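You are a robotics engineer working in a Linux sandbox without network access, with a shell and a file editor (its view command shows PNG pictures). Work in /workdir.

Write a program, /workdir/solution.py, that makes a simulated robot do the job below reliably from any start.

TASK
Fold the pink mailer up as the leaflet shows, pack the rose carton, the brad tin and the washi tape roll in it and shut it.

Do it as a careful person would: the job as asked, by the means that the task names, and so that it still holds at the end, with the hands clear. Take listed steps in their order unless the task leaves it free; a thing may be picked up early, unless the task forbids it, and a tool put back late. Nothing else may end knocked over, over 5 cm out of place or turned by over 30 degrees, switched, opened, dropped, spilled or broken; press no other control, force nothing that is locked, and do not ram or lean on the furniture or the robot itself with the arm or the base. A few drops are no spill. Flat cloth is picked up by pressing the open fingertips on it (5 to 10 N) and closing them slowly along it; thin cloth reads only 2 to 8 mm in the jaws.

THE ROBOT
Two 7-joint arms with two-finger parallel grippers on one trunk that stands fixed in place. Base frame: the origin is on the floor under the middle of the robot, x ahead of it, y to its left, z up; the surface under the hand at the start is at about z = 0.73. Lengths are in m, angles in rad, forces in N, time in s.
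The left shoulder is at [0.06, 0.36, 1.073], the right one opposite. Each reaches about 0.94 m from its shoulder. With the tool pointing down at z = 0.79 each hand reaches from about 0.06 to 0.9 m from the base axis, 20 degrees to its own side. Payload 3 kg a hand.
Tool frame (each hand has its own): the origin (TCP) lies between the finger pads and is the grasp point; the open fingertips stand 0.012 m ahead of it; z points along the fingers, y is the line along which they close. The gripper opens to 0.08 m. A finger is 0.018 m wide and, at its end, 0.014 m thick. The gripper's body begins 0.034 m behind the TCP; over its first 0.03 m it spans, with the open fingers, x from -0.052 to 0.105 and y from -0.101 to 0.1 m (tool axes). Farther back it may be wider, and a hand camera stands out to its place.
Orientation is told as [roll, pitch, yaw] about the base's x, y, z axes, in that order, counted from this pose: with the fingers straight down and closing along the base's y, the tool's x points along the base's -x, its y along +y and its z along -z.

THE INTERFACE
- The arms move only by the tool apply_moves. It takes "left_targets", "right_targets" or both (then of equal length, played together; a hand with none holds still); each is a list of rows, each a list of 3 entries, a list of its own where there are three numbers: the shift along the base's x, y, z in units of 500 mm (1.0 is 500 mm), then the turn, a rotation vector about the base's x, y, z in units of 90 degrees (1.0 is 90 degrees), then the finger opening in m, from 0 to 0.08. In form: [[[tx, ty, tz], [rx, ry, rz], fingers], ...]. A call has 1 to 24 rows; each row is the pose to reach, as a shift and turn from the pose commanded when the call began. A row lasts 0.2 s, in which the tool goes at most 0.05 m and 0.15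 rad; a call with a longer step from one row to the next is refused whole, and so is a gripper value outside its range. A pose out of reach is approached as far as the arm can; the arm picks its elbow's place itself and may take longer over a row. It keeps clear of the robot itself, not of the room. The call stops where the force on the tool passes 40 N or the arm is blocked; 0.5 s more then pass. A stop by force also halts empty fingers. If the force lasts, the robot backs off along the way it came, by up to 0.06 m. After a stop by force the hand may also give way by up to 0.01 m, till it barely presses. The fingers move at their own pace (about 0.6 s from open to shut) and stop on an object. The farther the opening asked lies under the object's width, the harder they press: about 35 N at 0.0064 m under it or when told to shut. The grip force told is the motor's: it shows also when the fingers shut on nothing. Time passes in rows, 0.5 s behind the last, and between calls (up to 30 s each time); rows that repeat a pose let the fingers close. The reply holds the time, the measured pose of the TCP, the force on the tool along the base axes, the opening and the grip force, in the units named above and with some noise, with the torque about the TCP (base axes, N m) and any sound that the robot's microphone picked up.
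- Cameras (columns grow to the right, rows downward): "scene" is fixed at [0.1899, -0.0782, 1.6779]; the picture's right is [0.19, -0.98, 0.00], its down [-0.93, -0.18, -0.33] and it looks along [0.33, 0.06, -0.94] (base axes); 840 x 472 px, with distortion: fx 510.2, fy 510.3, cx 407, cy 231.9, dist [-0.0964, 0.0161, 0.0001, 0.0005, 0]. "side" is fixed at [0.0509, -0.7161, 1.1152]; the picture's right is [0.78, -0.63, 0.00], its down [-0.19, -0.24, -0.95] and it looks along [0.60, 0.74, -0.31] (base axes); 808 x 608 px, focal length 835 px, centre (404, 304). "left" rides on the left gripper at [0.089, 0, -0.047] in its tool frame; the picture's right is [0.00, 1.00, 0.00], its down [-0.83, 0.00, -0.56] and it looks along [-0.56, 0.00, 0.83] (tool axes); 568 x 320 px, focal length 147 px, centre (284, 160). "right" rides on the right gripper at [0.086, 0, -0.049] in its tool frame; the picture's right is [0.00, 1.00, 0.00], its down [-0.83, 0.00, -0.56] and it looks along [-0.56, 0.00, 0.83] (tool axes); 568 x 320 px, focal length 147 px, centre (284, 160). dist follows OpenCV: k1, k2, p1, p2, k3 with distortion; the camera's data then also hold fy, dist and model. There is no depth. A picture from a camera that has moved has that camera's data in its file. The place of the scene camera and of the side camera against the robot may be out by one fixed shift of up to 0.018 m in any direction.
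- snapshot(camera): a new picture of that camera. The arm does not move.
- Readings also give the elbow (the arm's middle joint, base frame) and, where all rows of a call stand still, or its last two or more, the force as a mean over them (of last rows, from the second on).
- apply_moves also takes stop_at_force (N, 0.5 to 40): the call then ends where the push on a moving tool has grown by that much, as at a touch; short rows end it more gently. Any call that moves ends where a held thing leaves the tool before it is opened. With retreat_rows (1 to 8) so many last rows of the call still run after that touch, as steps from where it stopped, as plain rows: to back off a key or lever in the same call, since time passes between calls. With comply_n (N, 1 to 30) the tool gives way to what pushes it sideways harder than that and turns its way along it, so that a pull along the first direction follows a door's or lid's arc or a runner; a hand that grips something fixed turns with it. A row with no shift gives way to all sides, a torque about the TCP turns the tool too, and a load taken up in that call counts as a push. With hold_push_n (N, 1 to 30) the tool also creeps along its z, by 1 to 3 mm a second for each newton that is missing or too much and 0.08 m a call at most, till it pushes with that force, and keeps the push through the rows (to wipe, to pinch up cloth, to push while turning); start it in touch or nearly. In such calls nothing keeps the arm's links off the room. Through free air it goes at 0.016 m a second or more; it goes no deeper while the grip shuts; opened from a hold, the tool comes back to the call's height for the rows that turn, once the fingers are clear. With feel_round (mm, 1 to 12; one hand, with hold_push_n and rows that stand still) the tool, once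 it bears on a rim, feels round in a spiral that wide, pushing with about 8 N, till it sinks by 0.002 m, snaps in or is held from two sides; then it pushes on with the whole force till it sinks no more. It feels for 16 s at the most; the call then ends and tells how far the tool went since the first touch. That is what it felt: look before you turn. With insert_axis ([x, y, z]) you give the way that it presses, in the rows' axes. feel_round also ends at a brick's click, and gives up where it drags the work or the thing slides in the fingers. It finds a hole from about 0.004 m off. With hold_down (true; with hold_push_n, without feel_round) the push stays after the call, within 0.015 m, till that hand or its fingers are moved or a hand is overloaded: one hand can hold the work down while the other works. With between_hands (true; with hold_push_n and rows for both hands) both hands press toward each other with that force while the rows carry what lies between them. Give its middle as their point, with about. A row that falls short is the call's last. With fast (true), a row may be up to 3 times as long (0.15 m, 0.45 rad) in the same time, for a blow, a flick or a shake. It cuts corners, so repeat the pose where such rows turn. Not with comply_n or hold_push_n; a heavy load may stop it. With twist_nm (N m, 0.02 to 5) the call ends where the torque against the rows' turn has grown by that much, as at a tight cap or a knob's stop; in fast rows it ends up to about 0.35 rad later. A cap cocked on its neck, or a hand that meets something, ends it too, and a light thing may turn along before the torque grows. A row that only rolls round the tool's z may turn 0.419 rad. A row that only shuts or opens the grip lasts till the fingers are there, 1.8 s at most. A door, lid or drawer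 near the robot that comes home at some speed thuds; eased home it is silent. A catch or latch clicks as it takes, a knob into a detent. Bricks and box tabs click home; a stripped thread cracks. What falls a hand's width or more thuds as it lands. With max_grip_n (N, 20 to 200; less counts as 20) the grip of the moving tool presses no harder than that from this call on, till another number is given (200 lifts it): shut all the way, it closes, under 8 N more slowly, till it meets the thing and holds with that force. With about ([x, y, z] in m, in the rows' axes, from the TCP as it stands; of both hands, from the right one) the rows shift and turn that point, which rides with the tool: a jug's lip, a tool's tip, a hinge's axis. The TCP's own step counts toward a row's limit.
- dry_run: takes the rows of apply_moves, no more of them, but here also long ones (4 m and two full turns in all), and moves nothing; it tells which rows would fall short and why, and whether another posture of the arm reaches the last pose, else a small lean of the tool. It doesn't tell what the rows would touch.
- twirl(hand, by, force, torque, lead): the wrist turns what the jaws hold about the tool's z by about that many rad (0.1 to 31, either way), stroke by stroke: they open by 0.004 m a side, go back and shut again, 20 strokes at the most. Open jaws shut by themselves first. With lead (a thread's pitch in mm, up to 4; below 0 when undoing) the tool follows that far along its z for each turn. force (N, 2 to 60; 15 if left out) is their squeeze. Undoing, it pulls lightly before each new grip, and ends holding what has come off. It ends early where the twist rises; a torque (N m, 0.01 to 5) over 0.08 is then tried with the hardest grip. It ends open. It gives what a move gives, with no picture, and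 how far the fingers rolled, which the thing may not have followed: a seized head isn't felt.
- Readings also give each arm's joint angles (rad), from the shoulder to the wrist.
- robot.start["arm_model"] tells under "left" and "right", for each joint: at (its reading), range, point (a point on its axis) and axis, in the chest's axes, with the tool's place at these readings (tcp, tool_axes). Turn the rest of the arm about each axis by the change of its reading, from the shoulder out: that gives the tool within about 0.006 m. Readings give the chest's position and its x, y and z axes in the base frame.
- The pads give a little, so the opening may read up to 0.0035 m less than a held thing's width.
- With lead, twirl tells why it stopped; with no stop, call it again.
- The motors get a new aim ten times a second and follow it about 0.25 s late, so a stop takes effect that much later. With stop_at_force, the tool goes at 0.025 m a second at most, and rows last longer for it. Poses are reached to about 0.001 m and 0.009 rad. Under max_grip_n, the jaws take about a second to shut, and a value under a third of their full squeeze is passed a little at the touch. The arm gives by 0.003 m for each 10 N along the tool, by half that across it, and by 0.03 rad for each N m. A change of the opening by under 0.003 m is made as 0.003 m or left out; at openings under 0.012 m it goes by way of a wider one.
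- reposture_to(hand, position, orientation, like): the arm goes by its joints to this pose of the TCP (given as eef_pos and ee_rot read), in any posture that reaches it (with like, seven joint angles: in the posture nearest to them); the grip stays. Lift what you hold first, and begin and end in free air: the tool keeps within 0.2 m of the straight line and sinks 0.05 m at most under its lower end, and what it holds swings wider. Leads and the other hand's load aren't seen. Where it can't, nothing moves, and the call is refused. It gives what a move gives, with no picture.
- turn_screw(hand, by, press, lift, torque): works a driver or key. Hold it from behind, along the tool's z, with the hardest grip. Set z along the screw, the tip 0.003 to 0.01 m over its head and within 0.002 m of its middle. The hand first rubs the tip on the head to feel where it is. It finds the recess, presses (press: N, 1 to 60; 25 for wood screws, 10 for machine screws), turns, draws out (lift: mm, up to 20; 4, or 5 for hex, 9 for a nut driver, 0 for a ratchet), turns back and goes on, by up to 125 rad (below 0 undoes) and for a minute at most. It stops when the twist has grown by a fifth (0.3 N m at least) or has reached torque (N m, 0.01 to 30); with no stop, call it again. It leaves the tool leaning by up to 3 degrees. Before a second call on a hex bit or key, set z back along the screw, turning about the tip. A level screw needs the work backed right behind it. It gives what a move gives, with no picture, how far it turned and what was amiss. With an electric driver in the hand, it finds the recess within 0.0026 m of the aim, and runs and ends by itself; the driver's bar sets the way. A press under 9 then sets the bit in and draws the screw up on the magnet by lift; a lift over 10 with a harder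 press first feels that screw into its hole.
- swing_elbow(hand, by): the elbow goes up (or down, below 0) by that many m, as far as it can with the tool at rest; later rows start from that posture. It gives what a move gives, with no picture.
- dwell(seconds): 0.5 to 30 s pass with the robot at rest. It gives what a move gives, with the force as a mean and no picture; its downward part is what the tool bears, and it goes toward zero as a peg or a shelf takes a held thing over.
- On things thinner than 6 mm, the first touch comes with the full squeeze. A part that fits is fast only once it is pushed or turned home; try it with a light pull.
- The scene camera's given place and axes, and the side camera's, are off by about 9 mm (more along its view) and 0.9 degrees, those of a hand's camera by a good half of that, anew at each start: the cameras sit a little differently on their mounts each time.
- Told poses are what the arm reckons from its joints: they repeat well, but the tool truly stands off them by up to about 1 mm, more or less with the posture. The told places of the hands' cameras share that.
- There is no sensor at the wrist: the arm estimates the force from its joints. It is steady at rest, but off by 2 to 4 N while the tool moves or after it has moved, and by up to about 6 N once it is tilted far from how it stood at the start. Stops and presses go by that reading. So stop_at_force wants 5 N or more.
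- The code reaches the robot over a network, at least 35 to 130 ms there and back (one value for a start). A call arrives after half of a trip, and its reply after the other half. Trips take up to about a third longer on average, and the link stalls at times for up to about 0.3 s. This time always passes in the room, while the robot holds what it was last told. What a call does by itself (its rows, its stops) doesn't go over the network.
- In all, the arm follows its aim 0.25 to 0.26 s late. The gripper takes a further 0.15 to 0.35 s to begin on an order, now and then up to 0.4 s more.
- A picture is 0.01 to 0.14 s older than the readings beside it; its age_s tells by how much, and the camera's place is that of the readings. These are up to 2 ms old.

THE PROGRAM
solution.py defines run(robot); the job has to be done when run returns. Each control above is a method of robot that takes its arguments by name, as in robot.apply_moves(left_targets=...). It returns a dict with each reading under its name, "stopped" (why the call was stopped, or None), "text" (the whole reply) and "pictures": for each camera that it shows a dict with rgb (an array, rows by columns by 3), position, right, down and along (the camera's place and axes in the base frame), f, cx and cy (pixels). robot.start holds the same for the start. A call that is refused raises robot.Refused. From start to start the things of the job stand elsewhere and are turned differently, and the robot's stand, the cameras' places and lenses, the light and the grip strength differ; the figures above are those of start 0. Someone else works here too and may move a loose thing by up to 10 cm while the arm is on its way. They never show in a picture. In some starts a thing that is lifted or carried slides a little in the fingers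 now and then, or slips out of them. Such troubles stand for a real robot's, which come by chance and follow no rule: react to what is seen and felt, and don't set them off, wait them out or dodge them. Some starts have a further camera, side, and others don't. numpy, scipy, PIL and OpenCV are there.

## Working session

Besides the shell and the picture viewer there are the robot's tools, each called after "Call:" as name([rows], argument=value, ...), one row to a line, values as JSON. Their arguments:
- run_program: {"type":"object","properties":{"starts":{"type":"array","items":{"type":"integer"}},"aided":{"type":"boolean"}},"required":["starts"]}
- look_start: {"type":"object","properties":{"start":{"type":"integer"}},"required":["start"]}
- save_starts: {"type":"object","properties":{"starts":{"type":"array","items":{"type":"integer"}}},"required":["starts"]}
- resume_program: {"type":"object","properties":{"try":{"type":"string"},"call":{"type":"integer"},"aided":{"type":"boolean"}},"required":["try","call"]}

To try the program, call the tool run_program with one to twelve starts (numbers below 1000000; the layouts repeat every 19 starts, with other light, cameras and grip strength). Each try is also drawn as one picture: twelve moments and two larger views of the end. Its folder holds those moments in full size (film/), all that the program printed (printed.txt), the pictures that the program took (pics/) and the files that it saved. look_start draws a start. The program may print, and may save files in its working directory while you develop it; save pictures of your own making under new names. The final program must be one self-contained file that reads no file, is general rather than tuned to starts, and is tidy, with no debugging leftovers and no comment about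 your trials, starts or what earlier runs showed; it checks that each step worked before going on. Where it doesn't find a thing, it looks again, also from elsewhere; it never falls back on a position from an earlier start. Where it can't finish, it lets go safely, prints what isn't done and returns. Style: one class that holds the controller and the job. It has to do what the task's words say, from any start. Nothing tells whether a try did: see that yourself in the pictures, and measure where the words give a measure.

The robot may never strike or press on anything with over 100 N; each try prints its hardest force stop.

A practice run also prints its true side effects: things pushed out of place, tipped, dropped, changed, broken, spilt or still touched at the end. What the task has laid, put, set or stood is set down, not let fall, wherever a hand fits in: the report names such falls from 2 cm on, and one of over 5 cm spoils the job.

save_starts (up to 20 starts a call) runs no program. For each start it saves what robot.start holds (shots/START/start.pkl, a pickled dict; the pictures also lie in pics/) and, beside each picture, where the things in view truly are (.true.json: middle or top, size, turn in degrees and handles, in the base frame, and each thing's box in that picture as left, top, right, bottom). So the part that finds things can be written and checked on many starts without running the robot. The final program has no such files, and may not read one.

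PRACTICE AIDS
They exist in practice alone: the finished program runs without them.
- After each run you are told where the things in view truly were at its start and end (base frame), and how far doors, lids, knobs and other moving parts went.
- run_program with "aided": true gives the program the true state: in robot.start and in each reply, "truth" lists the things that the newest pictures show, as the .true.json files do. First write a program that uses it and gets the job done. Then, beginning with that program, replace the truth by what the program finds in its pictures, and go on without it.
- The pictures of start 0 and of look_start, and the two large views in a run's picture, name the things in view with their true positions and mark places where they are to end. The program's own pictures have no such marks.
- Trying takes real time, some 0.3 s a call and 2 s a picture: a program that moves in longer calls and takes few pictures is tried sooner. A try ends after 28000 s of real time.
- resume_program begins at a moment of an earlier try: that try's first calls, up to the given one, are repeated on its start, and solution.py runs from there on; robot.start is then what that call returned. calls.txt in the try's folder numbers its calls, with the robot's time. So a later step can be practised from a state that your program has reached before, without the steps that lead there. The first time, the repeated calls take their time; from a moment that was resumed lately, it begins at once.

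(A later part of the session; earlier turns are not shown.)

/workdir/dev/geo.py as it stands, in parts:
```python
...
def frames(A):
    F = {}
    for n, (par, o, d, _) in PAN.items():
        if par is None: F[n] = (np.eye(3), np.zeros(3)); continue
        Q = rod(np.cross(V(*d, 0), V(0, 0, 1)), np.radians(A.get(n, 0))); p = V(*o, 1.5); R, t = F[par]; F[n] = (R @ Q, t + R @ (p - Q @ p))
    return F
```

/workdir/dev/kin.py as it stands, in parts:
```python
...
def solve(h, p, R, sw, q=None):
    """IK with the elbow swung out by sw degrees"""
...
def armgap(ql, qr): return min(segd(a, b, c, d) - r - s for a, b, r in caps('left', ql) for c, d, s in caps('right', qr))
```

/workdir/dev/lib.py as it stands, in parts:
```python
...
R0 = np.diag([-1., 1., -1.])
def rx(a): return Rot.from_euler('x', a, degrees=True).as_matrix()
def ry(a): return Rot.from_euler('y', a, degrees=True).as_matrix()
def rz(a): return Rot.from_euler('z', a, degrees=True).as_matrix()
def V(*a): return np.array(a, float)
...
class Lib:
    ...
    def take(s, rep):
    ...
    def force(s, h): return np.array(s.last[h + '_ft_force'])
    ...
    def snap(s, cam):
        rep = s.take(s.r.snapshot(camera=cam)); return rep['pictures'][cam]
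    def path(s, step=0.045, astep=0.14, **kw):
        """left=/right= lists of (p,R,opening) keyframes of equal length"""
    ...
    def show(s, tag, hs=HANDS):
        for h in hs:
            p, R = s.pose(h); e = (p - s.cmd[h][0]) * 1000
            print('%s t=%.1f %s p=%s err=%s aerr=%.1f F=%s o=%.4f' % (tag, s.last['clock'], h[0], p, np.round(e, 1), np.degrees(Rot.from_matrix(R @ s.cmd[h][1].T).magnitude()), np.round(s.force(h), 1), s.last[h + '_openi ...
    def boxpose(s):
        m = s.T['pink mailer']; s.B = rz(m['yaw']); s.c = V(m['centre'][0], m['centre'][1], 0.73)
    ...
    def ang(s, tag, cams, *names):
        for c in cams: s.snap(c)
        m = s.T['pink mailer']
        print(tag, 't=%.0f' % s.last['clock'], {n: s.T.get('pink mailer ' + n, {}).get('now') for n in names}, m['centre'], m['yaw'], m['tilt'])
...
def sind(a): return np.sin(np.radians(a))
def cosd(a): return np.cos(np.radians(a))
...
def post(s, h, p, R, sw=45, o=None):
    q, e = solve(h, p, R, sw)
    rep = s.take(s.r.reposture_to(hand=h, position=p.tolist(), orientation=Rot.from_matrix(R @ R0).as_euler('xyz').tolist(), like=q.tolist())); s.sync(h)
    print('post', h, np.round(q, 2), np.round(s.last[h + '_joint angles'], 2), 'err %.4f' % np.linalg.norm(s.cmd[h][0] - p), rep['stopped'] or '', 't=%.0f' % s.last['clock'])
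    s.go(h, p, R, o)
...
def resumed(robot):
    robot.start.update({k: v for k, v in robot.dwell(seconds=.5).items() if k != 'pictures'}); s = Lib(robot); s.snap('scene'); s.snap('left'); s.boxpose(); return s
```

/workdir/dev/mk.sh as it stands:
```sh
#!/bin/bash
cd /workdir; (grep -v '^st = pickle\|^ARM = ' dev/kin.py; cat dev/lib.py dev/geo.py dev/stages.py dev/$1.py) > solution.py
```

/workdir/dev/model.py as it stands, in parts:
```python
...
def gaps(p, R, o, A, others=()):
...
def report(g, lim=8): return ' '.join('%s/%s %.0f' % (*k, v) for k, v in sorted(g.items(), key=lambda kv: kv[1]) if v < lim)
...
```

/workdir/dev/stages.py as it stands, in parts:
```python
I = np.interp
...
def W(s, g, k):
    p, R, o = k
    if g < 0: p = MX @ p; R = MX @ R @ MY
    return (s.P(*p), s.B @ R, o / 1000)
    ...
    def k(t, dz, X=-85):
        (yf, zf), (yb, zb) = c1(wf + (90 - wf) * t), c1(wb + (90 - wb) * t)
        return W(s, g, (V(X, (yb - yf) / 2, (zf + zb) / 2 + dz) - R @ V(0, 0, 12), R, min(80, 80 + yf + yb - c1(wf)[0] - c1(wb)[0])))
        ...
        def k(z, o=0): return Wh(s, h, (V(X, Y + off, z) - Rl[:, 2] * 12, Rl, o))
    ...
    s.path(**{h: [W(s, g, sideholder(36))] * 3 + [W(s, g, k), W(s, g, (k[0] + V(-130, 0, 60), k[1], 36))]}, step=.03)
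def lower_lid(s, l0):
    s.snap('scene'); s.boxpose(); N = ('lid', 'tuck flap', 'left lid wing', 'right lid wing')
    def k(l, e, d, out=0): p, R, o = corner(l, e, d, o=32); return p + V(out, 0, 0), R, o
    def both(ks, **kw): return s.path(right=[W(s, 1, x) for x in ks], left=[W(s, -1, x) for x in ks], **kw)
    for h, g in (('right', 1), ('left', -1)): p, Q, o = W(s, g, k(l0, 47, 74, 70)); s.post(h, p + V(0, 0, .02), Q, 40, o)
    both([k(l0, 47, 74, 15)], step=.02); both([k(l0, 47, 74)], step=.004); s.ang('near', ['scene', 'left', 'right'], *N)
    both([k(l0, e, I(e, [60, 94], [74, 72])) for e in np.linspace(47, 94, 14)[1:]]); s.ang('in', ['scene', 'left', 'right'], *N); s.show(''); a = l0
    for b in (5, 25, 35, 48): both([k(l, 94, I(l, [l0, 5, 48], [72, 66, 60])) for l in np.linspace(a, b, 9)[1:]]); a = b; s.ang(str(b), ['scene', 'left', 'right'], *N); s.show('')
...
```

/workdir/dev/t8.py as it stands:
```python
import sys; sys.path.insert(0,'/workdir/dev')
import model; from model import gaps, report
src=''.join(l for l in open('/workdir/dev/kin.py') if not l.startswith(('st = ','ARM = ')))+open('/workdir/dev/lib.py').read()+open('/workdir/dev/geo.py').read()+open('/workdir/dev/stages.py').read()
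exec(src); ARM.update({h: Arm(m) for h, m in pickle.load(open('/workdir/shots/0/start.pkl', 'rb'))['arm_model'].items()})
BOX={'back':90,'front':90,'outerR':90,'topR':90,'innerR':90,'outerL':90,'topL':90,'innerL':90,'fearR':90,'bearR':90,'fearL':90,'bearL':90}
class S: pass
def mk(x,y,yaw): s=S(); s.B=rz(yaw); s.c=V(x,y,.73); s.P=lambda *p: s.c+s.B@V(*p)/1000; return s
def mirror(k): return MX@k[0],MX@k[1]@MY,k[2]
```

Call:
resume_program(try="036_start13", call=467, aided=true)

```text
start 13: the program ran to its end; ended at 601 s after 33 calls; force stops 0; side effects: swap box right dust is still touched; swap box left dust is still touched; picture: runs/039_start13/film.png
truly, at the start (base frame, m): pink mailer middle [0.475, -0.059, 0.731], turned -173.0 degrees; rose carton middle [0.489, 0.405, 0.746], turned -5.0 degrees; pink mailer inside top [0.476, -0.063, 0.733], turned -173.0 degrees; brad tin middle [0.471, 0.317, 0.746], turned -11.0 degrees; washi tape roll middle [0.454, 0.229, 0.746], turned -11.0 degrees; small project board middle [0.471, 0.317, 0.733], turned -11.0 degrees; pink mailer right outer wall middle [0.366, -0.072, 0.731], turned to -0.0 degrees (shut 90.0, open 0.0); pink mailer right front ear middle [0.365, 0.005, 0.731], turned to -0.0 degrees (shut 90.0, open 0.0); pink mailer right wall top middle [0.336, -0.076, 0.731], turned to -0.0 degrees (shut 90.0, open 0.0); pink mailer front wall middle [0.466, 0.018, 0.731], turned to 0.0 degrees (shut 90.0, open 0.0); pink mailer right back ear middle [0.383, -0.147, 0.731], turned to 0.0 degrees (shut 90.0, open 0.0); pink mailer right inner wall middle [0.307, -0.079, 0.731], turned to -0.0 degrees (shut 90.0, open 0.0); pink mailer back wall middle [0.484, -0.137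, 0.731], turned to -0.0 degrees (shut 90.0, open 0.0); pink mailer left outer wall middle [0.584, -0.046, 0.731], turned to -0.0 degrees (shut 90.0, open 0.0); pink mailer left front ear middle [0.568, 0.029, 0.731], turned to -0.0 degrees (shut 90.0, open 0.0); pink mailer right lid wing middle [0.403, -0.224, 0.731], turned to 0.0 degrees (shut 90.0, open 0.0)
truly, at the end (base frame, m): pink mailer middle [0.419, -0.062, 0.732], turned -93.0 degrees; rose carton middle [0.44, -0.017, 0.744], turned -3.0 degrees; pink mailer inside top [0.423, -0.062, 0.733], turned -93.0 degrees; brad tin middle [0.44, -0.084, 0.743], turned -14.0 degrees; washi tape roll middle [0.396, -0.061, 0.743], turned -8.0 degrees; pink mailer left lid wing middle [0.471, 0.022, 0.837], turned to 42.6 degrees (shut 90.0, open 0.0); pink mailer right lid wing middle [0.466, -0.151, 0.836], turned to 34.4 degrees (shut 90.0, open 0.0); pink mailer lid middle [0.48, -0.064, 0.833], turned to -13.0 degrees (shut 90.0, open 0.0); pink mailer left wall top middle [0.423, 0.019, 0.784], turned to 92.0 degrees (shut 90.0, open 0.0); pink mailer right back ear middle [0.444, -0.143, 0.756], turned to 89.4 degrees (shut 90.0, open 0.0); pink mailer right wall top middle [0.416, -0.142, 0.785], turned to 88.5 degrees (shut 90.0, open 0.0); pink mailer left inner wall middle [0.423, 0.015, 0.759], turned to 87.3 degrees (shut 90.0, open 0.0); pink mailer left outer wall middle [0.423, 0.022, 0.758], turned to 89.5 degrees (shut 90.0, open 0.0); pink mailer tuck flap middle [0.478, -0.064, 0.901], turned to 44.3 degrees (shut 90.0, open 0.0); pink mailer back wall middle [0.47, -0.064, 0.758], turned to 91.0 degrees (shut 90.0, open 0.0); pink mailer right inner wall middle [0.416, -0.138, 0.759],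 turned to 90.8 degrees (shut 90.0, open 0.0)
truly, parts that move: pink mailer right outer wall turns from 90 (shut) to 0 (open) degrees: -0 at the start, -0 to 89.5 on the way, 89.5 at the end; pink mailer right front ear turns from 90 (shut) to 0 (open) degrees: -0 at the start, -0 to 89.4 on the way, 89.4 at the end; pink mailer right wall top turns from 90 (shut) to 0 (open) degrees: -0 at the start, -0 to 88.5 on the way, 88.5 at the end; pink mailer front wall turns from 90 (shut) to 0 (open) degrees: 0 at the start, 0 to 89.6 on the way, 89.6 at the end; pink mailer right back ear turns from 90 (shut) to 0 (open) degrees: 0 at the start, 0 to 89.4 on the way, 89.4 at the end; pink mailer right inner wall turns from 90 (shut) to 0 (open) degrees: -0 at the start, -0 to 90.8 on the way, 90.8 at the end; pink mailer back wall turns from 90 (shut) to 0 (open) degrees: -0 at the start, -0 to 91.3 on the way, 91 at the end; pink mailer left outer wall turns from 90 (shut) to 0 (open) degrees: -0 at the start, -0 to 89.5 on the way, 89.5 at the end
post right [-0.65  0.98  0.88  1.63 -0.02  1.52 -1.7 ] [-0.65  0.98  0.88  1.63 -0.03  1.52 -1.7 ] err 0.0005  t=579
post left [-0.43  1.01  0.86  1.57  0.07  1.41 -1.61] [-0.44  1.01  0.87  1.57  0.06  1.41 -1.6 ] err 0.0006  t=583
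near t=587 {'lid': -30.6, 'tuck flap': 44.5, 'left lid wing': 47.5, 'right lid wing': 47.5} [0.493, -0.061, 0.731] -90.0 0
in t=590 {'lid': -22.9, 'tuck flap': 44.4, 'left lid wing': 60.7, 'right lid wing': 49.8} [0.474, -0.058, 0.732] -93.0 0
 t=590.3 l p=[0.5807 0.016  0.8529] err=[0.5 1.3 0.5] aerr=0.3 F=[ 0.8  3.  -2.3] o=0.0329
 t=590.3 r p=[ 0.5811 -0.1374  0.8526] err=[ 0.9 -0.7  0.2] aerr=0.3 F=[ 1.4 -2.  -1.3] o=0.0317
5 t=593 {'lid': -19.2, 'tuck flap': 44.4, 'left lid wing': 56.5, 'right lid wing': 48.8} [0.439, -0.06, 0.732] -93.0 0
 t=592.9 l p=[0.5353 0.0161 0.8524] err=[0.7 0.7 0.2] aerr=0.1 F=[ 1.7  1.5 -2.4] o=0.0329
 t=592.9 r p=[ 0.5349 -0.1381  0.852 ] err=[ 0.3 -0.7 -0.2] aerr=0.4 F=[ 1.   0.2 -1.4] o=0.0317
25 t=596 {'lid': -22.7, 'tuck flap': 44.3, 'left lid wing': 48.3, 'right lid wing': 47.3} [0.423, -0.061, 0.732] -93.0 0
 t=595.5 l p=[0.5143 0.0162 0.8413] err=[0.3 0.6 0.4] aerr=0.2 F=[3.8 0.9 0.1] o=0.0329
 t=595.5 r p=[ 0.5142 -0.138   0.8414] err=[ 0.2 -0.4  0.5] aerr=0.4 F=[ 2.4 -1.1 -2. ] o=0.0314
35 t=598 {'lid': -24.0, 'tuck flap': 44.3, 'left lid wing': 47.6, 'right lid wing': 47.3} [0.42, -0.061, 0.731] -92.0 0
 t=598.2 l p=[0.5064 0.0166 0.8329] err=[ 0.4  1.  -0.1] aerr=0.4 F=[-1.1  0.5 -0.1] o=0.0329
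 t=598.2 r p=[ 0.5062 -0.1382  0.8333] err=[ 0.2 -0.6  0.3] aerr=0.2 F=[ 1.4 -0.9 -0.1] o=0.0314
48 t=601 {'lid': -13.0, 'tuck flap': 44.3, 'left lid wing': 42.6, 'right lid wing': 34.4} [0.419, -0.062, 0.732] -93.0 0
 t=600.7 l p=[0.4982 0.0181 0.8264] err=[0.2 2.6 4.9] aerr=0.5 F=[-1.7  5.9 11.7] o=0.0329
 t=600.7 r p=[ 0.4986 -0.1402  0.8287] err=[ 0.6 -2.7  7.2] aerr=1.2 F=[-1.2 -3.9 23.4] o=0.0314
```

```bash
cd /workdir
python3 - <<'E'
s=open('dev/stages.py').read()
a=s.index('def lower_lid(')
s=s[:a]+'''def wingkey(l, e, d, yaw, o, out=0, lam=None):
    """front pad's corner near the wing's outer edge"""
    Rl, t = frames({'back': 91, 'lid': l - 1})['lid']; lam = I(l, [-30, 45], [-25, 25]) if lam is None else lam
    R = rx(lam) @ ry(38) @ rz(yaw) @ rz(180) @ R0
    c = Rl @ V(73.5 + 42 * cosd(e) + out, 104.4 + d, 1.5 + 42 * sind(e) - I(e, [47, 90], [5, 10])) + t
    return c - R @ V(-8.7, o / 2, 11.7), R, o
def lower_lid(s, l0):
    s.snap('scene'); s.boxpose(); N = ('lid', 'left lid wing', 'right lid wing'); k = wingkey; l0 += 1
    def both(ks, **kw): return s.path(right=[W(s, 1, x) for x in ks], left=[W(s, -1, x) for x in ks], **kw)
    def log(t): s.ang(t, ['scene'], *N)
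    for h, g in (('right', 1), ('left', -1)): p, Q, o = W(s, g, k(l0, 47, 72, 0, 46, 70)); s.post(h, p + V(0, 0, .02), Q, 40, o)
    both([k(l0, 47, 72, 0, 46, 15)], step=.02); both([k(l0, 47, 72, 0, 46)], step=.004); s.ang('near', ['scene', 'left', 'right'], *N); a = 47
    for b in (60, 75, 94): both([k(l0, e, I(e, [47, 94], [72, 71]), 0, 46) for e in np.linspace(a, b, 6)[1:]]); a = b; log('e%d' % b)
    both([k(l0, 94, 71, y, o) for y, o in ((7, 46), (14, 46), (22, 44), (24, 40))]); s.ang('yawed', ['scene', 'left', 'right'], *N); s.show(''); a = l0
    for b in (-10, 10, 25, 35, 48): both([k(l, 94, I(l, [l0, 5, 48], [71, 62, 56]), 24, 40) for l in np.linspace(a, b, 7)[1:]]); a = b; s.ang(str(b), ['scene', 'right'], *N); s.show('')
'''
open('dev/stages.py','w').write(s)
E
cat > /tmp/a.py <<'E'
exec(open('/workdir/dev/t8.py').read())
s=mk(.49,-.06,-90)
for l,e,d,y,o in ((-30,47,72,0,46),(-30,70,72,0,46),(-30,94,71,0,46),(-30,94,71,14,46),(-30,94,71,24,40),(5,94,62,24,40),(20,94,60,24,40),(35,94,58,24,40),(48,94,56,24,40)):
    A=dict(BOX,back=91,lid=l-1,wingR=e,wingL=e,tuck=45); k=wingkey(l,e,d,y,o)
    q=[solve(h,*W(s,g,k)[:2],40)[0] for h,g in (('left',-1),('right',1))]
    print(l,e,k[1][:,2].round(2), report(gaps(*k,A,[mirror(k)]),20), q[0].round(2), q[1].round(2), round(armgap(*q),3))
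E
python3 /tmp/a.py; dev/mk.sh e23
```

```text
-30 47 [-0.62 -0.33 -0.71] f+/wingR -0 [-0.53  0.89  0.96  1.97  0.09  0.76 -1.21] [-0.81  0.86  1.01  2.05  0.02  0.88 -1.31] 0.302
-30 70 [-0.62 -0.33 -0.71] f+/wingR -0 f-/wingR 19 f-/lid 19 [-0.51  0.89  0.97  1.97  0.09  0.75 -1.19] [-0.79  0.85  1.02  2.07  0.03  0.85 -1.3 ] 0.274
-30 94 [-0.62 -0.33 -0.71] f+/wingR -0 f-/wingR 12 f-/lid 12 f-/tuck 19 body/tuck 19 [-0.46  0.9   0.96  1.95  0.1   0.73 -1.18] [-0.75  0.85  1.01  2.07  0.04  0.83 -1.28] 0.239
-30 94 [-0.62 -0.33 -0.71] f+/wingR -0 f-/lid 9 f-/wingR 9 f-/tuck 10 body/tuck 15 [-0.45  0.9   0.96  1.93  0.1   0.74 -1.41] [-0.74  0.86  1.01  2.05  0.04  0.84 -1.52] 0.23
-30 94 [-0.62 -0.33 -0.71] f+/wingR -0 f-/lid 0 f-/tuck 0 f-/wingR 3 body/tuck 12 [-0.45  0.89  0.96  1.94  0.1   0.74 -1.58] [-0.74  0.85  1.02  2.06  0.05  0.83 -1.69] 0.225
5 94 [-0.62 -0.02 -0.79] f+/wingR -0 f-/lid 4 f-/wingR 6 f-/tuck 11 body/lid 11 body/tuck 11 body/wingR 16 body2/tuck 17 block/tuck 18 [-0.55  0.83  1.03  2.31 -0.21  0.17 -1.54] [-0.91  0.78  1.13  2.45 -0.09  0.27 -1.82] 0.225
20 94 [-0.62  0.11 -0.78] f+/wingR -1 f-/lid 4 f-/wingR 8 body/lid 8 body/tuck 11 body/wingR 12 f-/tuck 15 block/tuck 17 body2/tuck 18 [-0.55  0.89  0.92  2.29 -1.13  0.01 -0.84] [-0.9   0.79  1.07  2.56 -0.32  0.01 -1.75] 0.225
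35 94 [-0.62  0.25 -0.75] f+/wingR -1 f-/lid 4 body/lid 8 f-/wingR 9 body/wingR 10 body/tuck 11 f+/outerR 14 f+/topR 14 f+/innerR 17 block/tuck 17 body2/tuck 18 [-0.5   0.93  0.89  2.12 -2.26  0.02  0.18] [-0.84  0.91  0.89  2.31 -2.06 -0.07 -0.27] 0.225
48 94 [-0.62  0.33 -0.71] f+/topR -1 f+/outerR -1 f+/wingR 0 f+/innerR 2 f-/lid 4 f-/wingR 7 f+/fearR 8 body/lid 10 body/wingR 10 body/tuck 14 block/tuck 17 body2/lid 18 body2/tuck 19 [-0.46  0.91  0.93  2.11 -2.77  0.11  0.67] [-0.75  0.84  1.02  2.23 -3.34  0.01  1.13] 0.225
```

```bash
cd /workdir && python3 - <<'E'
s=open('dev/stages.py').read()
a=s.index('def lower_lid(')
s=s[:a]+'''def drivekey(l, d, o=40, yaw=24):
    """rear pad's corner on the lid's back, front pad's corner on the wing"""
    Rl, t = frames({'back': 91, 'lid': l - 1})['lid']; R = rx(I(l, [-30, 15], [-27, -2])) @ ry(38) @ rz(yaw) @ rz(180) @ R0
    b = Rl @ V(0, 104.4 + d, -1) + t; b[0] = 71.2 - o * R[0, 1]
    return b - R @ V(-8.7, -o / 2, 11.7), R, o
def lower_lid(s, l0):
    s.snap('scene'); s.boxpose(); N = ('lid', 'left lid wing', 'right lid wing'); k = wingkey; l0 += 1
    def both(ks, **kw): return s.path(right=[W(s, 1, x) for x in ks], left=[W(s, -1, x) for x in ks], **kw)
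    def log(t): s.ang(t, ['scene'], *N)
    for h, g in (('right', 1), ('left', -1)): p, Q, o = W(s, g, k(l0, 47, 72, 0, 46, 70)); s.post(h, p + V(0, 0, .02), Q, 40, o)
    both([k(l0, 47, 72, 0, 46, 15)], step=.02); both([k(l0, 47, 72, 0, 46)], step=.004); s.ang('near', ['scene', 'left', 'right'], *N); a = 47
    for b in (60, 75, 94): both([k(l0, e, I(e, [47, 94], [72, 71]), 0, 46) for e in np.linspace(a, b, 6)[1:]]); a = b; log('e%d' % b)
    both([k(l0, 94, 71, y, o) for y, o in ((7, 46), (14, 46), (22, 45), (24, 43))] + [drivekey(l0, 70)]); s.ang('yawed', ['scene', 'left', 'right'], *N); s.show(''); a = l0
    for b in (-10, 10, 25, 35, 48, 60): both([drivekey(l, I(l, [l0, 0, 45], [70, 60, 52])) for l in np.linspace(a, b, 7)[1:]]); a = b; s.ang(str(b), ['scene', 'right'], *N); s.show('')
'''
s=s.replace("[-25, 25]) if lam","[-27, 25]) if lam")
open('dev/stages.py','w').write(s)
E
cat > /tmp/a.py <<'E'
exec(open('/workdir/dev/t8.py').read())
s=mk(.49,-.06,-90); print(wingkey(-30,94,71,24,43)[0],drivekey(-30,70)[0])
for l in (-30,-10,10,25,35,48,60):
    A=dict(BOX,back=91,lid=l-1,wingR=94,wingL=94,tuck=45); k=drivekey(l,I(l,[-30,0,45],[70,60,52]))
    q=[solve(h,*W(s,g,k)[:2],40)[0] for h,g in (('left',-1),('right',1))]
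    print(l,k[0].round(0),k[1][:,2].round(2), report(gaps(*k,A,[mirror(k)]),14), q[0].round(2), q[1].round(2), round(armgap(*q),3))
E
python3 /tmp/a.py; dev/mk.sh e23
```

```text
[ 77.1454  83.5144 129.9572] [ 78.256   74.3058 119.8446]
-30 [ 78.  74. 120.] [-0.62 -0.36 -0.7 ] f-/wingR -0 f-/lid -0 f+/wingR -0 f-/tuck 6 body/tuck 9 body/lid 12 [-0.44  0.91  0.95  1.94  0.12  0.75 -1.59] [-0.73  0.86  1.    2.06  0.05  0.84 -1.69] 0.227
-10 [ 78.  50. 120.] [-0.62 -0.22 -0.76] f+/wingR 0 f-/lid 1 f-/wingR 3 body/lid 8 body/tuck 10 f-/tuck 12 body/wingR 12 [-0.51  0.85  1.01  2.15  0.04  0.48 -1.62] [-0.84  0.81  1.08  2.27  0.    0.58 -1.76] 0.225
10 [ 78.  28. 113.] [-0.62 -0.07 -0.79] f+/wingR -0 f-/lid 1 f-/wingR 5 body/lid 7 body/wingR 10 body/tuck 10 [-0.54  0.83  1.02  2.3  -0.12  0.2  -1.59] [-0.9   0.78  1.11  2.44 -0.06  0.31 -1.83] 0.222
25 [ 78.  15. 106.] [-0.62 -0.03 -0.79] f+/wingR 0 f-/lid 1 f-/wingR 3 body/lid 10 body/wingR 11 body/tuck 13 [-0.54  0.84  1.    2.36 -0.23  0.11 -1.53] [-0.9   0.78  1.11  2.51 -0.08  0.21 -1.85] 0.226
35 [ 78.   7. 100.] [-0.62 -0.03 -0.79] f+/wingR 0 f-/lid 1 f-/wingR 1 body/lid 13 body/wingR 13 [-0.53  0.84  0.99  2.37 -0.25  0.09 -1.51] [-0.89  0.78  1.1   2.53 -0.07  0.19 -1.86] 0.226
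48 [78. -1. 91.] [-0.62 -0.03 -0.79] f-/lid -2 f-/wingR -1 f+/wingR 0 f+/outerR 14 f+/topR 14 [-0.52  0.85  0.97  2.39 -0.27  0.05 -1.5 ] [-0.88  0.79  1.08  2.54 -0.06  0.15 -1.88] 0.226
60 [78. -8. 82.] [-0.62 -0.03 -0.79] f-/lid -3 f-/wingR -2 f+/wingR -0 f+/topR 6 f+/outerR 6 f+/fearR 10 f+/innerR 10 f+/lid 13 [-0.5   0.86  0.95  2.4  -0.3   0.03 -1.48] [-0.86  0.79  1.05  2.56 -0.03  0.13 -1.91] 0.226
```

```bash
cd /workdir && sed -i 's/drivekey(l0, 70)/drivekey(l0, 81)/; s/I(l, \[l0, 0, 45\], \[70, 60, 52\])/I(l, [l0, 0, 45], [81, 70, 62])/' dev/stages.py && dev/mk.sh e23
```

```text
(no output)
```

Call:
resume_program(try="036_start13", call=467, aided=true)

```text
start 13: the program ran to its end; ended at 606 s after 41 calls; force stops 0; side effects: swap box lid is still touched; swap box right dust is still touched; swap box left dust is still touched; picture: runs/040_start13/film.png
truly, at the start (base frame, m): pink mailer middle [0.475, -0.059, 0.731], turned -173.0 degrees; rose carton middle [0.489, 0.405, 0.746], turned -5.0 degrees; pink mailer inside top [0.476, -0.063, 0.733], turned -173.0 degrees; brad tin middle [0.471, 0.317, 0.746], turned -11.0 degrees; washi tape roll middle [0.454, 0.229, 0.746], turned -11.0 degrees; small project board middle [0.471, 0.317, 0.733], turned -11.0 degrees; pink mailer right outer wall middle [0.366, -0.072, 0.731], turned to -0.0 degrees (shut 90.0, open 0.0); pink mailer right front ear middle [0.365, 0.005, 0.731], turned to -0.0 degrees (shut 90.0, open 0.0); pink mailer right wall top middle [0.336, -0.076, 0.731], turned to -0.0 degrees (shut 90.0, open 0.0); pink mailer front wall middle [0.466, 0.018, 0.731], turned to 0.0 degrees (shut 90.0, open 0.0); pink mailer right back ear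 middle [0.383, -0.147, 0.731], turned to 0.0 degrees (shut 90.0, open 0.0); pink mailer right inner wall middle [0.307, -0.079, 0.731], turned to -0.0 degrees (shut 90.0, open 0.0); pink mailer back wall middle [0.484, -0.137, 0.731], turned to -0.0 degrees (shut 90.0, open 0.0); pink mailer left outer wall middle [0.584, -0.046, 0.731], turned to -0.0 degrees (shut 90.0, open 0.0); pink mailer left front ear middle [0.568, 0.029, 0.731], turned to -0.0 degrees (shut 90.0, open 0.0); pink mailer right lid wing middle [0.403, -0.224, 0.731], turned to 0.0 degrees (shut 90.0, open 0.0)
truly, at the end (base frame, m): pink mailer middle [0.421, -0.061, 0.732], turned -90.0 degrees; rose carton middle [0.437, -0.014, 0.744], turned 1.0 degrees; pink mailer inside top [0.425, -0.061, 0.733], turned -90.0 degrees; brad tin middle [0.44, -0.085, 0.743], turned -12.0 degrees; washi tape roll middle [0.396, -0.061, 0.743], turned -5.0 degrees; pink mailer right lid wing middle [0.471, -0.135, 0.839], turned to 83.6 degrees (shut 90.0, open 0.0); pink mailer left lid wing middle [0.471, 0.012, 0.839], turned to 86.4 degrees (shut 90.0, open 0.0); pink mailer left wall top middle [0.421, 0.019, 0.784], turned to 92.0 degrees (shut 90.0, open 0.0); pink mailer right wall top middle [0.421, -0.141, 0.785], turned to 88.5 degrees (shut 90.0, open 0.0); pink mailer right inner wall middle [0.421, -0.138, 0.759], turned to 90.8 degrees (shut 90.0, open 0.0); pink mailer left inner wall middle [0.421, 0.015, 0.759], turned to 87.3 degrees (shut 90.0, open 0.0); pink mailer left outer wall middle [0.421, 0.022, 0.758], turned to 89.5 degrees (shut 90.0, open 0.0); pink mailer right outer wall middle [0.421, -0.145, 0.758], turned to 89.5 degrees (shut 90.0, open 0.0); pink mailer lid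 middle [0.489, -0.061, 0.832], turned to -20.1 degrees (shut 90.0, open 0.0); pink mailer back wall middle [0.473, -0.061, 0.758], turned to 90.6 degrees (shut 90.0, open 0.0); pink mailer tuck flap middle [0.496, -0.061, 0.899], turned to 44.4 degrees (shut 90.0, open 0.0)
truly, parts that move: pink mailer right outer wall turns from 90 (shut) to 0 (open) degrees: -0 at the start, -0 to 89.5 on the way, 89.5 at the end; pink mailer right front ear turns from 90 (shut) to 0 (open) degrees: -0 at the start, -0 to 89.4 on the way, 89.4 at the end; pink mailer right wall top turns from 90 (shut) to 0 (open) degrees: -0 at the start, -0 to 88.5 on the way, 88.5 at the end; pink mailer front wall turns from 90 (shut) to 0 (open) degrees: 0 at the start, 0 to 89.6 on the way, 89.6 at the end; pink mailer right back ear turns from 90 (shut) to 0 (open) degrees: 0 at the start, 0 to 0 on the way, 0 at the end; pink mailer right inner wall turns from 90 (shut) to 0 (open) degrees: -0 at the start, -0 to 90.8 on the way, 90.8 at the end; pink mailer back wall turns from 90 (shut) to 0 (open) degrees: -0 at the start, -0 to 90.6 on the way, 90.6 at the end; pink mailer left outer wall turns from 90 (shut) to 0 (open) degrees: -0 at the start, -0 to 89.5 on the way, 89.5 at the end
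1  2.01  0.08  0.88 -1.25] err 0.0004  t=582
near t=586 {'lid': -30.8, 'left lid wing': 49.8, 'right lid wing': 49.1} [0.493, -0.061, 0.731] -90.0 0
e60 t=588 {'lid': -30.5, 'left lid wing': 61.0, 'right lid wing': 61.0} [0.494, -0.061, 0.732] -90.0 0
e75 t=590 {'lid': -30.4, 'left lid wing': 75.8, 'right lid wing': 76.7} [0.495, -0.062, 0.732] -90.0 0
e94 t=591 {'lid': -30.1, 'left lid wing': 94.6, 'right lid wing': 95.1} [0.495, -0.062, 0.731] -90.0 0
yawed t=593 {'lid': -27.7, 'left lid wing': 94.1, 'right lid wing': 94.7} [0.495, -0.061, 0.731] -90.0 0
 t=593.1 l p=[0.5719 0.0173 0.8598] err=[0.3 0.  0.3] aerr=0.2 F=[ 1.1  2.6 -2.2] o=0.0398
 t=593.1 r p=[ 0.5715 -0.1393  0.8593] err=[-0.1 -0.  -0.2] aerr=0.3 F=[ 0.2  0.  -1.5] o=0.0398
-10 t=595 {'lid': -20.3, 'left lid wing': 93.8, 'right lid wing': 94.1} [0.477, -0.062, 0.732] -90.0 0
 t=595.3 l p=[0.5429 0.0178 0.8604] err=[-0.6  0.5  0.5] aerr=0.4 F=[2.8 3.3 0.3] o=0.0401
 t=595.3 r p=[ 0.5435 -0.1396  0.8597] err=[ 0.  -0.3 -0.2] aerr=0.4 F=[ 1.4 -1.7 -3.2] o=0.0398
10 t=598 {'lid': -18.9, 'left lid wing': 94.7, 'right lid wing': 94.8} [0.455, -0.061, 0.731] -90.0 0
 t=597.5 l p=[0.5186 0.0177 0.8525] err=[ 0.1  0.4 -0.1] aerr=0.2 F=[ 0.7  3.6 -1.2] o=0.0401
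 t=597.5 r p=[ 0.5183 -0.1395  0.8529] err=[-0.2 -0.2  0.3] aerr=0.5 F=[ 0.  -4.4 -0.2] o=0.0398
25 t=600 {'lid': -19.1, 'left lid wing': 94.9, 'right lid wing': 94.0} [0.44, -0.061, 0.731] -90.0 0
 t=599.6 l p=[0.5024 0.0177 0.8448] err=[0.  0.4 0.1] aerr=0.2 F=[ 0.5  0.5 -0.5] o=0.0401
 t=599.6 r p=[ 0.5019 -0.1395  0.8445] err=[-0.5 -0.2 -0.2] aerr=0.4 F=[ 1.8 -1.5  0.3] o=0.0398
35 t=602 {'lid': -19.6, 'left lid wing': 96.0, 'right lid wing': 95.5} [0.433, -0.061, 0.732] -90.0 0
 t=601.6 l p=[0.4933 0.0173 0.8384] err=[0.  0.  0.5] aerr=0.2 F=[ 1.4  4.3 -0.2] o=0.0401
 t=601.6 r p=[ 0.4934 -0.139   0.8376] err=[ 0.1  0.3 -0.3] aerr=0.4 F=[ 1.3 -1.3  0.6] o=0.0398
48 t=604 {'lid': -20.6, 'left lid wing': 95.1, 'right lid wing': 94.3} [0.425, -0.061, 0.731] -90.0 0
 t=603.6 l p=[0.483  0.0178 0.8278] err=[-0.4  0.5  0.2] aerr=0.2 F=[ 2.2  3.3 -2. ] o=0.0401
 t=603.6 r p=[ 0.483  -0.1397  0.8273] err=[-0.4 -0.4 -0.3] aerr=0.5 F=[-0.3 -0.8 -0.4] o=0.0398
60 t=606 {'lid': -20.1, 'left lid wing': 86.5, 'right lid wing': 83.7} [0.421, -0.061, 0.732] -90.0 0
 t=605.6 l p=[0.4751 0.0174 0.8177] err=[-0.3  0.1  0.3] aerr=0.2 F=[ 0.2  1.6 -2.2] o=0.0401
 t=605.6 r p=[ 0.4752 -0.1395  0.8172] err=[-0.2 -0.2 -0.2] aerr=0.6 F=[-0.1 -0.6 -0.8] o=0.0401
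```

```bash
cd /workdir
cat >> dev/stages.py <<'E'
def crush(s, l0):
    s.snap('scene'); s.boxpose(); N = ('lid', 'left lid wing', 'right lid wing'); l0 += 1
    Rl, t = frames({'back': 91, 'lid': l0 - 1})['lid']; R = rx(l0) @ ry(55) @ rz(180) @ R0
    def k(x, h, o, d=64): return Rl @ V(x, 104.4 + d, 1.5 + h) + t - R @ V(-8.7, o / 2, 11.7), R, o
    def ke(e, out=0): return k(73.5 + 42 * cosd(e) + out, 42 * sind(e) - I(e, [47, 90], [5, 10]), 46)
    def both(ks, **kw): return s.path(right=[W(s, 1, x) for x in ks], left=[W(s, -1, x) for x in ks], **kw)
    def log(t): s.ang(t, ['scene'], *N); print(s.last['left_opening'], s.last['left_grasp_force'], s.force('left'))
    for h, g in (('right', 1), ('left', -1)): p, Q, o = W(s, g, ke(47, 70)); s.post(h, p + V(0, 0, .02), Q, 45, o)
    both([ke(47, 15)], step=.02); both([ke(47)], step=.004); both([ke(e) for e in np.linspace(47, 94, 10)[1:]]); log('94')
    both([k(64, 30, 40), k(58, 27, 34), k(52, 24, 28)], step=.004); s.ang('in', ['scene', 'left', 'right'], *N)
    for o in (22, 17, 13, 9, 5): both([k(46, o - 2, o)] * 2, step=.004); log('o%d' % o)
    s.snap('left'); s.snap('right')
    both([k(46, o - 2, o) for o in (12, 20, 28, 36, 46, 54)] + [k(110, 46, 54)], step=.01); s.ang('rel', ['scene', 'left', 'right'], *N)
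    s.take(s.r.dwell(seconds=20)); log('later')
E
cat > dev/e24.py <<'E'
def run(robot):
    s = resumed(robot); L = lambda: s.T['pink mailer lid']['now']
    crush(s, L())
E
cat > /tmp/a.py <<'E'
exec(open('/workdir/dev/t8.py').read())
s=mk(.49,-.06,-90); l0=-30
Rl, t = frames({'back': 91, 'lid': l0 - 1})['lid']; R = rx(l0) @ ry(55) @ rz(180) @ R0
def kk(x, h, o, d=64): return Rl @ V(x, 104.4 + d, 1.5 + h) + t - R @ V(-8.7, o / 2, 11.7), R, o
for e,x,h,o in ((47,170,26,46),(47,102,26,46),(94,70.5,32,46),(135,52,24,28),(170,46,7,9)):
    A=dict(BOX,back=91,lid=l0-1,wingR=e,wingL=e,tuck=45); k=kk(x,h,o)
    q=[solve(h,*W(s,g,k)[:2],45)[0] for h,g in (('left',-1),('right',1))]
    print(e,k[0].round(0),k[1][:,2].round(2), report(gaps(*k,A,[mirror(k)]),24), q[0].round(2), q[1].round(2), round(armgap(*q),3))
E
python3 /tmp/a.py; dev/mk.sh e24
```

```text
47 [185.  80. 111.] [-0.82 -0.29 -0.5 ]  [-0.77  0.97  1.    2.07  0.34  0.77 -1.49] [-1.01  0.97  1.    2.07  0.2   0.95 -1.51] 0.495
47 [117.  80. 111.] [-0.82 -0.29 -0.5 ] f+/wingR -0 [-0.61  0.99  0.98  2.02  0.41  0.69 -1.47] [-0.88  0.97  1.    2.09  0.27  0.85 -1.5 ] 0.359
94 [ 85.  75. 114.] [-0.82 -0.29 -0.5 ] f+/wingR -1 f-/lid 12 f-/wingR 12 [-0.55  0.99  0.99  2.01  0.45  0.65 -1.46] [-0.83  0.96  1.01  2.1   0.32  0.79 -1.49] 0.296
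135 [ 67.  74. 114.] [-0.82 -0.29 -0.5 ] f+/wingR 1 f-/wingR 2 f-/lid 2 body/lid 9 body/wingR 11 body/tuck 12 f-/tuck 17 body2/tuck 19 block/tuck 20 f+/lid 22 body2/lid 23 [-0.5   0.99  0.98  1.99  0.47  0.64 -1.46] [-0.79  0.96  1.01  2.1   0.34  0.77 -1.49] 0.259
170 [ 61.  80. 111.] [-0.82 -0.29 -0.5 ] f-/wingR 0 f-/lid 0 f+/wingR 1 body/lid 3 f+/lid 5 body/wingR 6 body/tuck 6 body2/tuck 13 f-/tuck 13 f+/tuck 14 block/tuck 15 body2/lid 18 body2/wingR 22 [-0.47  1.01  0.97  1.95  0.47  0.64 -1.45] [-0.76  0.98  1.    2.07  0.34  0.77 -1.49] 0.247
```

Call:
resume_program(try="036_start13", call=467, aided=true)

```text
start 13: the program ran to its end; ended at 625 s after 34 calls; force stops 0; side effects: none; picture: runs/041_start13/film.png
truly, at the start (base frame, m): pink mailer middle [0.475, -0.059, 0.731], turned -173.0 degrees; rose carton middle [0.489, 0.405, 0.746], turned -5.0 degrees; pink mailer inside top [0.476, -0.063, 0.733], turned -173.0 degrees; brad tin middle [0.471, 0.317, 0.746], turned -11.0 degrees; washi tape roll middle [0.454, 0.229, 0.746], turned -11.0 degrees; small project board middle [0.471, 0.317, 0.733], turned -11.0 degrees; pink mailer right outer wall middle [0.366, -0.072, 0.731], turned to -0.0 degrees (shut 90.0, open 0.0); pink mailer right front ear middle [0.365, 0.005, 0.731], turned to -0.0 degrees (shut 90.0, open 0.0); pink mailer right wall top middle [0.336, -0.076, 0.731], turned to -0.0 degrees (shut 90.0, open 0.0); pink mailer front wall middle [0.466, 0.018, 0.731], turned to 0.0 degrees (shut 90.0, open 0.0); pink mailer right back ear middle [0.383, -0.147, 0.731], turned to 0.0 degrees (shut 90.0, open 0.0); pink mailer right inner wall middle [0.307, -0.079, 0.731], turned to -0.0 degrees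 (shut 90.0, open 0.0); pink mailer back wall middle [0.484, -0.137, 0.731], turned to -0.0 degrees (shut 90.0, open 0.0); pink mailer left outer wall middle [0.584, -0.046, 0.731], turned to -0.0 degrees (shut 90.0, open 0.0); pink mailer left front ear middle [0.568, 0.029, 0.731], turned to -0.0 degrees (shut 90.0, open 0.0); pink mailer right lid wing middle [0.403, -0.224, 0.731], turned to 0.0 degrees (shut 90.0, open 0.0)
truly, at the end (base frame, m): pink mailer middle [0.493, -0.057, 0.731], turned -90.0 degrees; rose carton middle [0.507, -0.013, 0.743], turned 5.0 degrees; pink mailer inside top [0.497, -0.057, 0.733], turned -90.0 degrees; brad tin middle [0.513, -0.079, 0.743], turned -13.0 degrees; washi tape roll middle [0.47, -0.059, 0.743], turned -4.0 degrees; pink mailer left lid wing middle [0.552, 0.012, 0.838], turned to 99.6 degrees (shut 90.0, open 0.0); pink mailer right lid wing middle [0.552, -0.126, 0.838], turned to 97.6 degrees (shut 90.0, open 0.0); pink mailer left wall top middle [0.493, 0.024, 0.784], turned to 92.0 degrees (shut 90.0, open 0.0); pink mailer right wall top middle [0.493, -0.137, 0.785], turned to 88.5 degrees (shut 90.0, open 0.0); pink mailer left outer wall middle [0.493, 0.027, 0.758], turned to 89.5 degrees (shut 90.0, open 0.0); pink mailer left inner wall middle [0.493, 0.02, 0.759], turned to 87.3 degrees (shut 90.0, open 0.0); pink mailer right outer wall middle [0.493, -0.14, 0.758], turned to 89.5 degrees (shut 90.0, open 0.0); pink mailer lid middle [0.568, -0.057, 0.829], turned to -28.3 degrees (shut 90.0, open 0.0); pink mailer right inner wall middle [0.493, -0.133, 0.759], turned to 90.8 degrees (shut 90.0, open 0.0); pink mailer tuck flap middle [0.585, -0.057, 0.894], turned to 44.4 degrees (shut 90.0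, open 0.0); pink mailer back wall middle [0.545, -0.057, 0.758], turned to 90.1 degrees (shut 90.0, open 0.0)
truly, parts that move: pink mailer right outer wall turns from 90 (shut) to 0 (open) degrees: -0 at the start, -0 to 89.5 on the way, 89.5 at the end; pink mailer right front ear turns from 90 (shut) to 0 (open) degrees: -0 at the start, -0 to 89.4 on the way, 89.4 at the end; pink mailer right wall top turns from 90 (shut) to 0 (open) degrees: -0 at the start, -0 to 88.5 on the way, 88.5 at the end; pink mailer front wall turns from 90 (shut) to 0 (open) degrees: 0 at the start, 0 to 89.6 on the way, 89.6 at the end; pink mailer right back ear turns from 90 (shut) to 0 (open) degrees: 0 at the start, 0 to 0 on the way, 0 at the end; pink mailer right inner wall turns from 90 (shut) to 0 (open) degrees: -0 at the start, -0 to 90.8 on the way, 90.8 at the end; pink mailer back wall turns from 90 (shut) to 0 (open) degrees: -0 at the start, -0 to 90.1 on the way, 90.1 at the end; pink mailer left outer wall turns from 90 (shut) to 0 (open) degrees: -0 at the start, -0 to 89.5 on the way, 89.5 at the end
post right [-1.05  0.95  1.04  2.08  0.2   0.98 -1.49] [-1.05  0.95  1.04  2.08  0.19  0.98 -1.49] err 0.0002  t=579
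post left [-0.8   0.95  1.04  2.08  0.33  0.79 -1.46] [-0.8   0.95  1.04  2.08  0.33  0.79 -1.45] err 0.0005  t=582
94 t=589 {'lid': -30.0, 'left lid wing': 95.4, 'right lid wing': 94.1} [0.494, -0.061, 0.731] -90.0 0
0.0458 0.3 [ 0.   5.8 -1.2]
in t=591 {'lid': -29.7, 'left lid wing': 132.2, 'right lid wing': 126.7} [0.494, -0.059, 0.732] -90.0 0
o22 t=593 {'lid': -29.6, 'left lid wing': 148.5, 'right lid wing': 140.3} [0.492, -0.058, 0.731] -90.0 0
0.0221 1.3 [-0.5  2.9 -0.2]
o17 t=595 {'lid': -30.0, 'left lid wing': 155.8, 'right lid wing': 147.4} [0.491, -0.057, 0.731] -90.0 0
0.0168 0.7 [-0.3  2.3 -1.7]
o13 t=596 {'lid': -29.8, 'left lid wing': 167.8, 'right lid wing': 158.2} [0.491, -0.056, 0.732] -90.0 0
0.0098 1.3 [ 2.4  1.2 -1.7]
o9 t=598 {'lid': -29.5, 'left lid wing': 170.2, 'right lid wing': 162.5} [0.492, -0.057, 0.732] -89.0 0
0.0084 1.1 [ 1.2  4.4 -2.5]
o5 t=600 {'lid': -29.8, 'left lid wing': 172.0, 'right lid wing': 172.0} [0.492, -0.057, 0.732] -90.0 0
0.0065 19.5 [ 0.2  1.4 -1.4]
rel t=604 {'lid': -28.3, 'left lid wing': 99.6, 'right lid wing': 97.6} [0.493, -0.057, 0.731] -90.0 0
later t=624 {'lid': -28.3, 'left lid wing': 99.6, 'right lid wing': 97.6} [0.493, -0.057, 0.731] -90.0 0
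0.0545 0.2 [ 1.6  0.7 -0.5]
```

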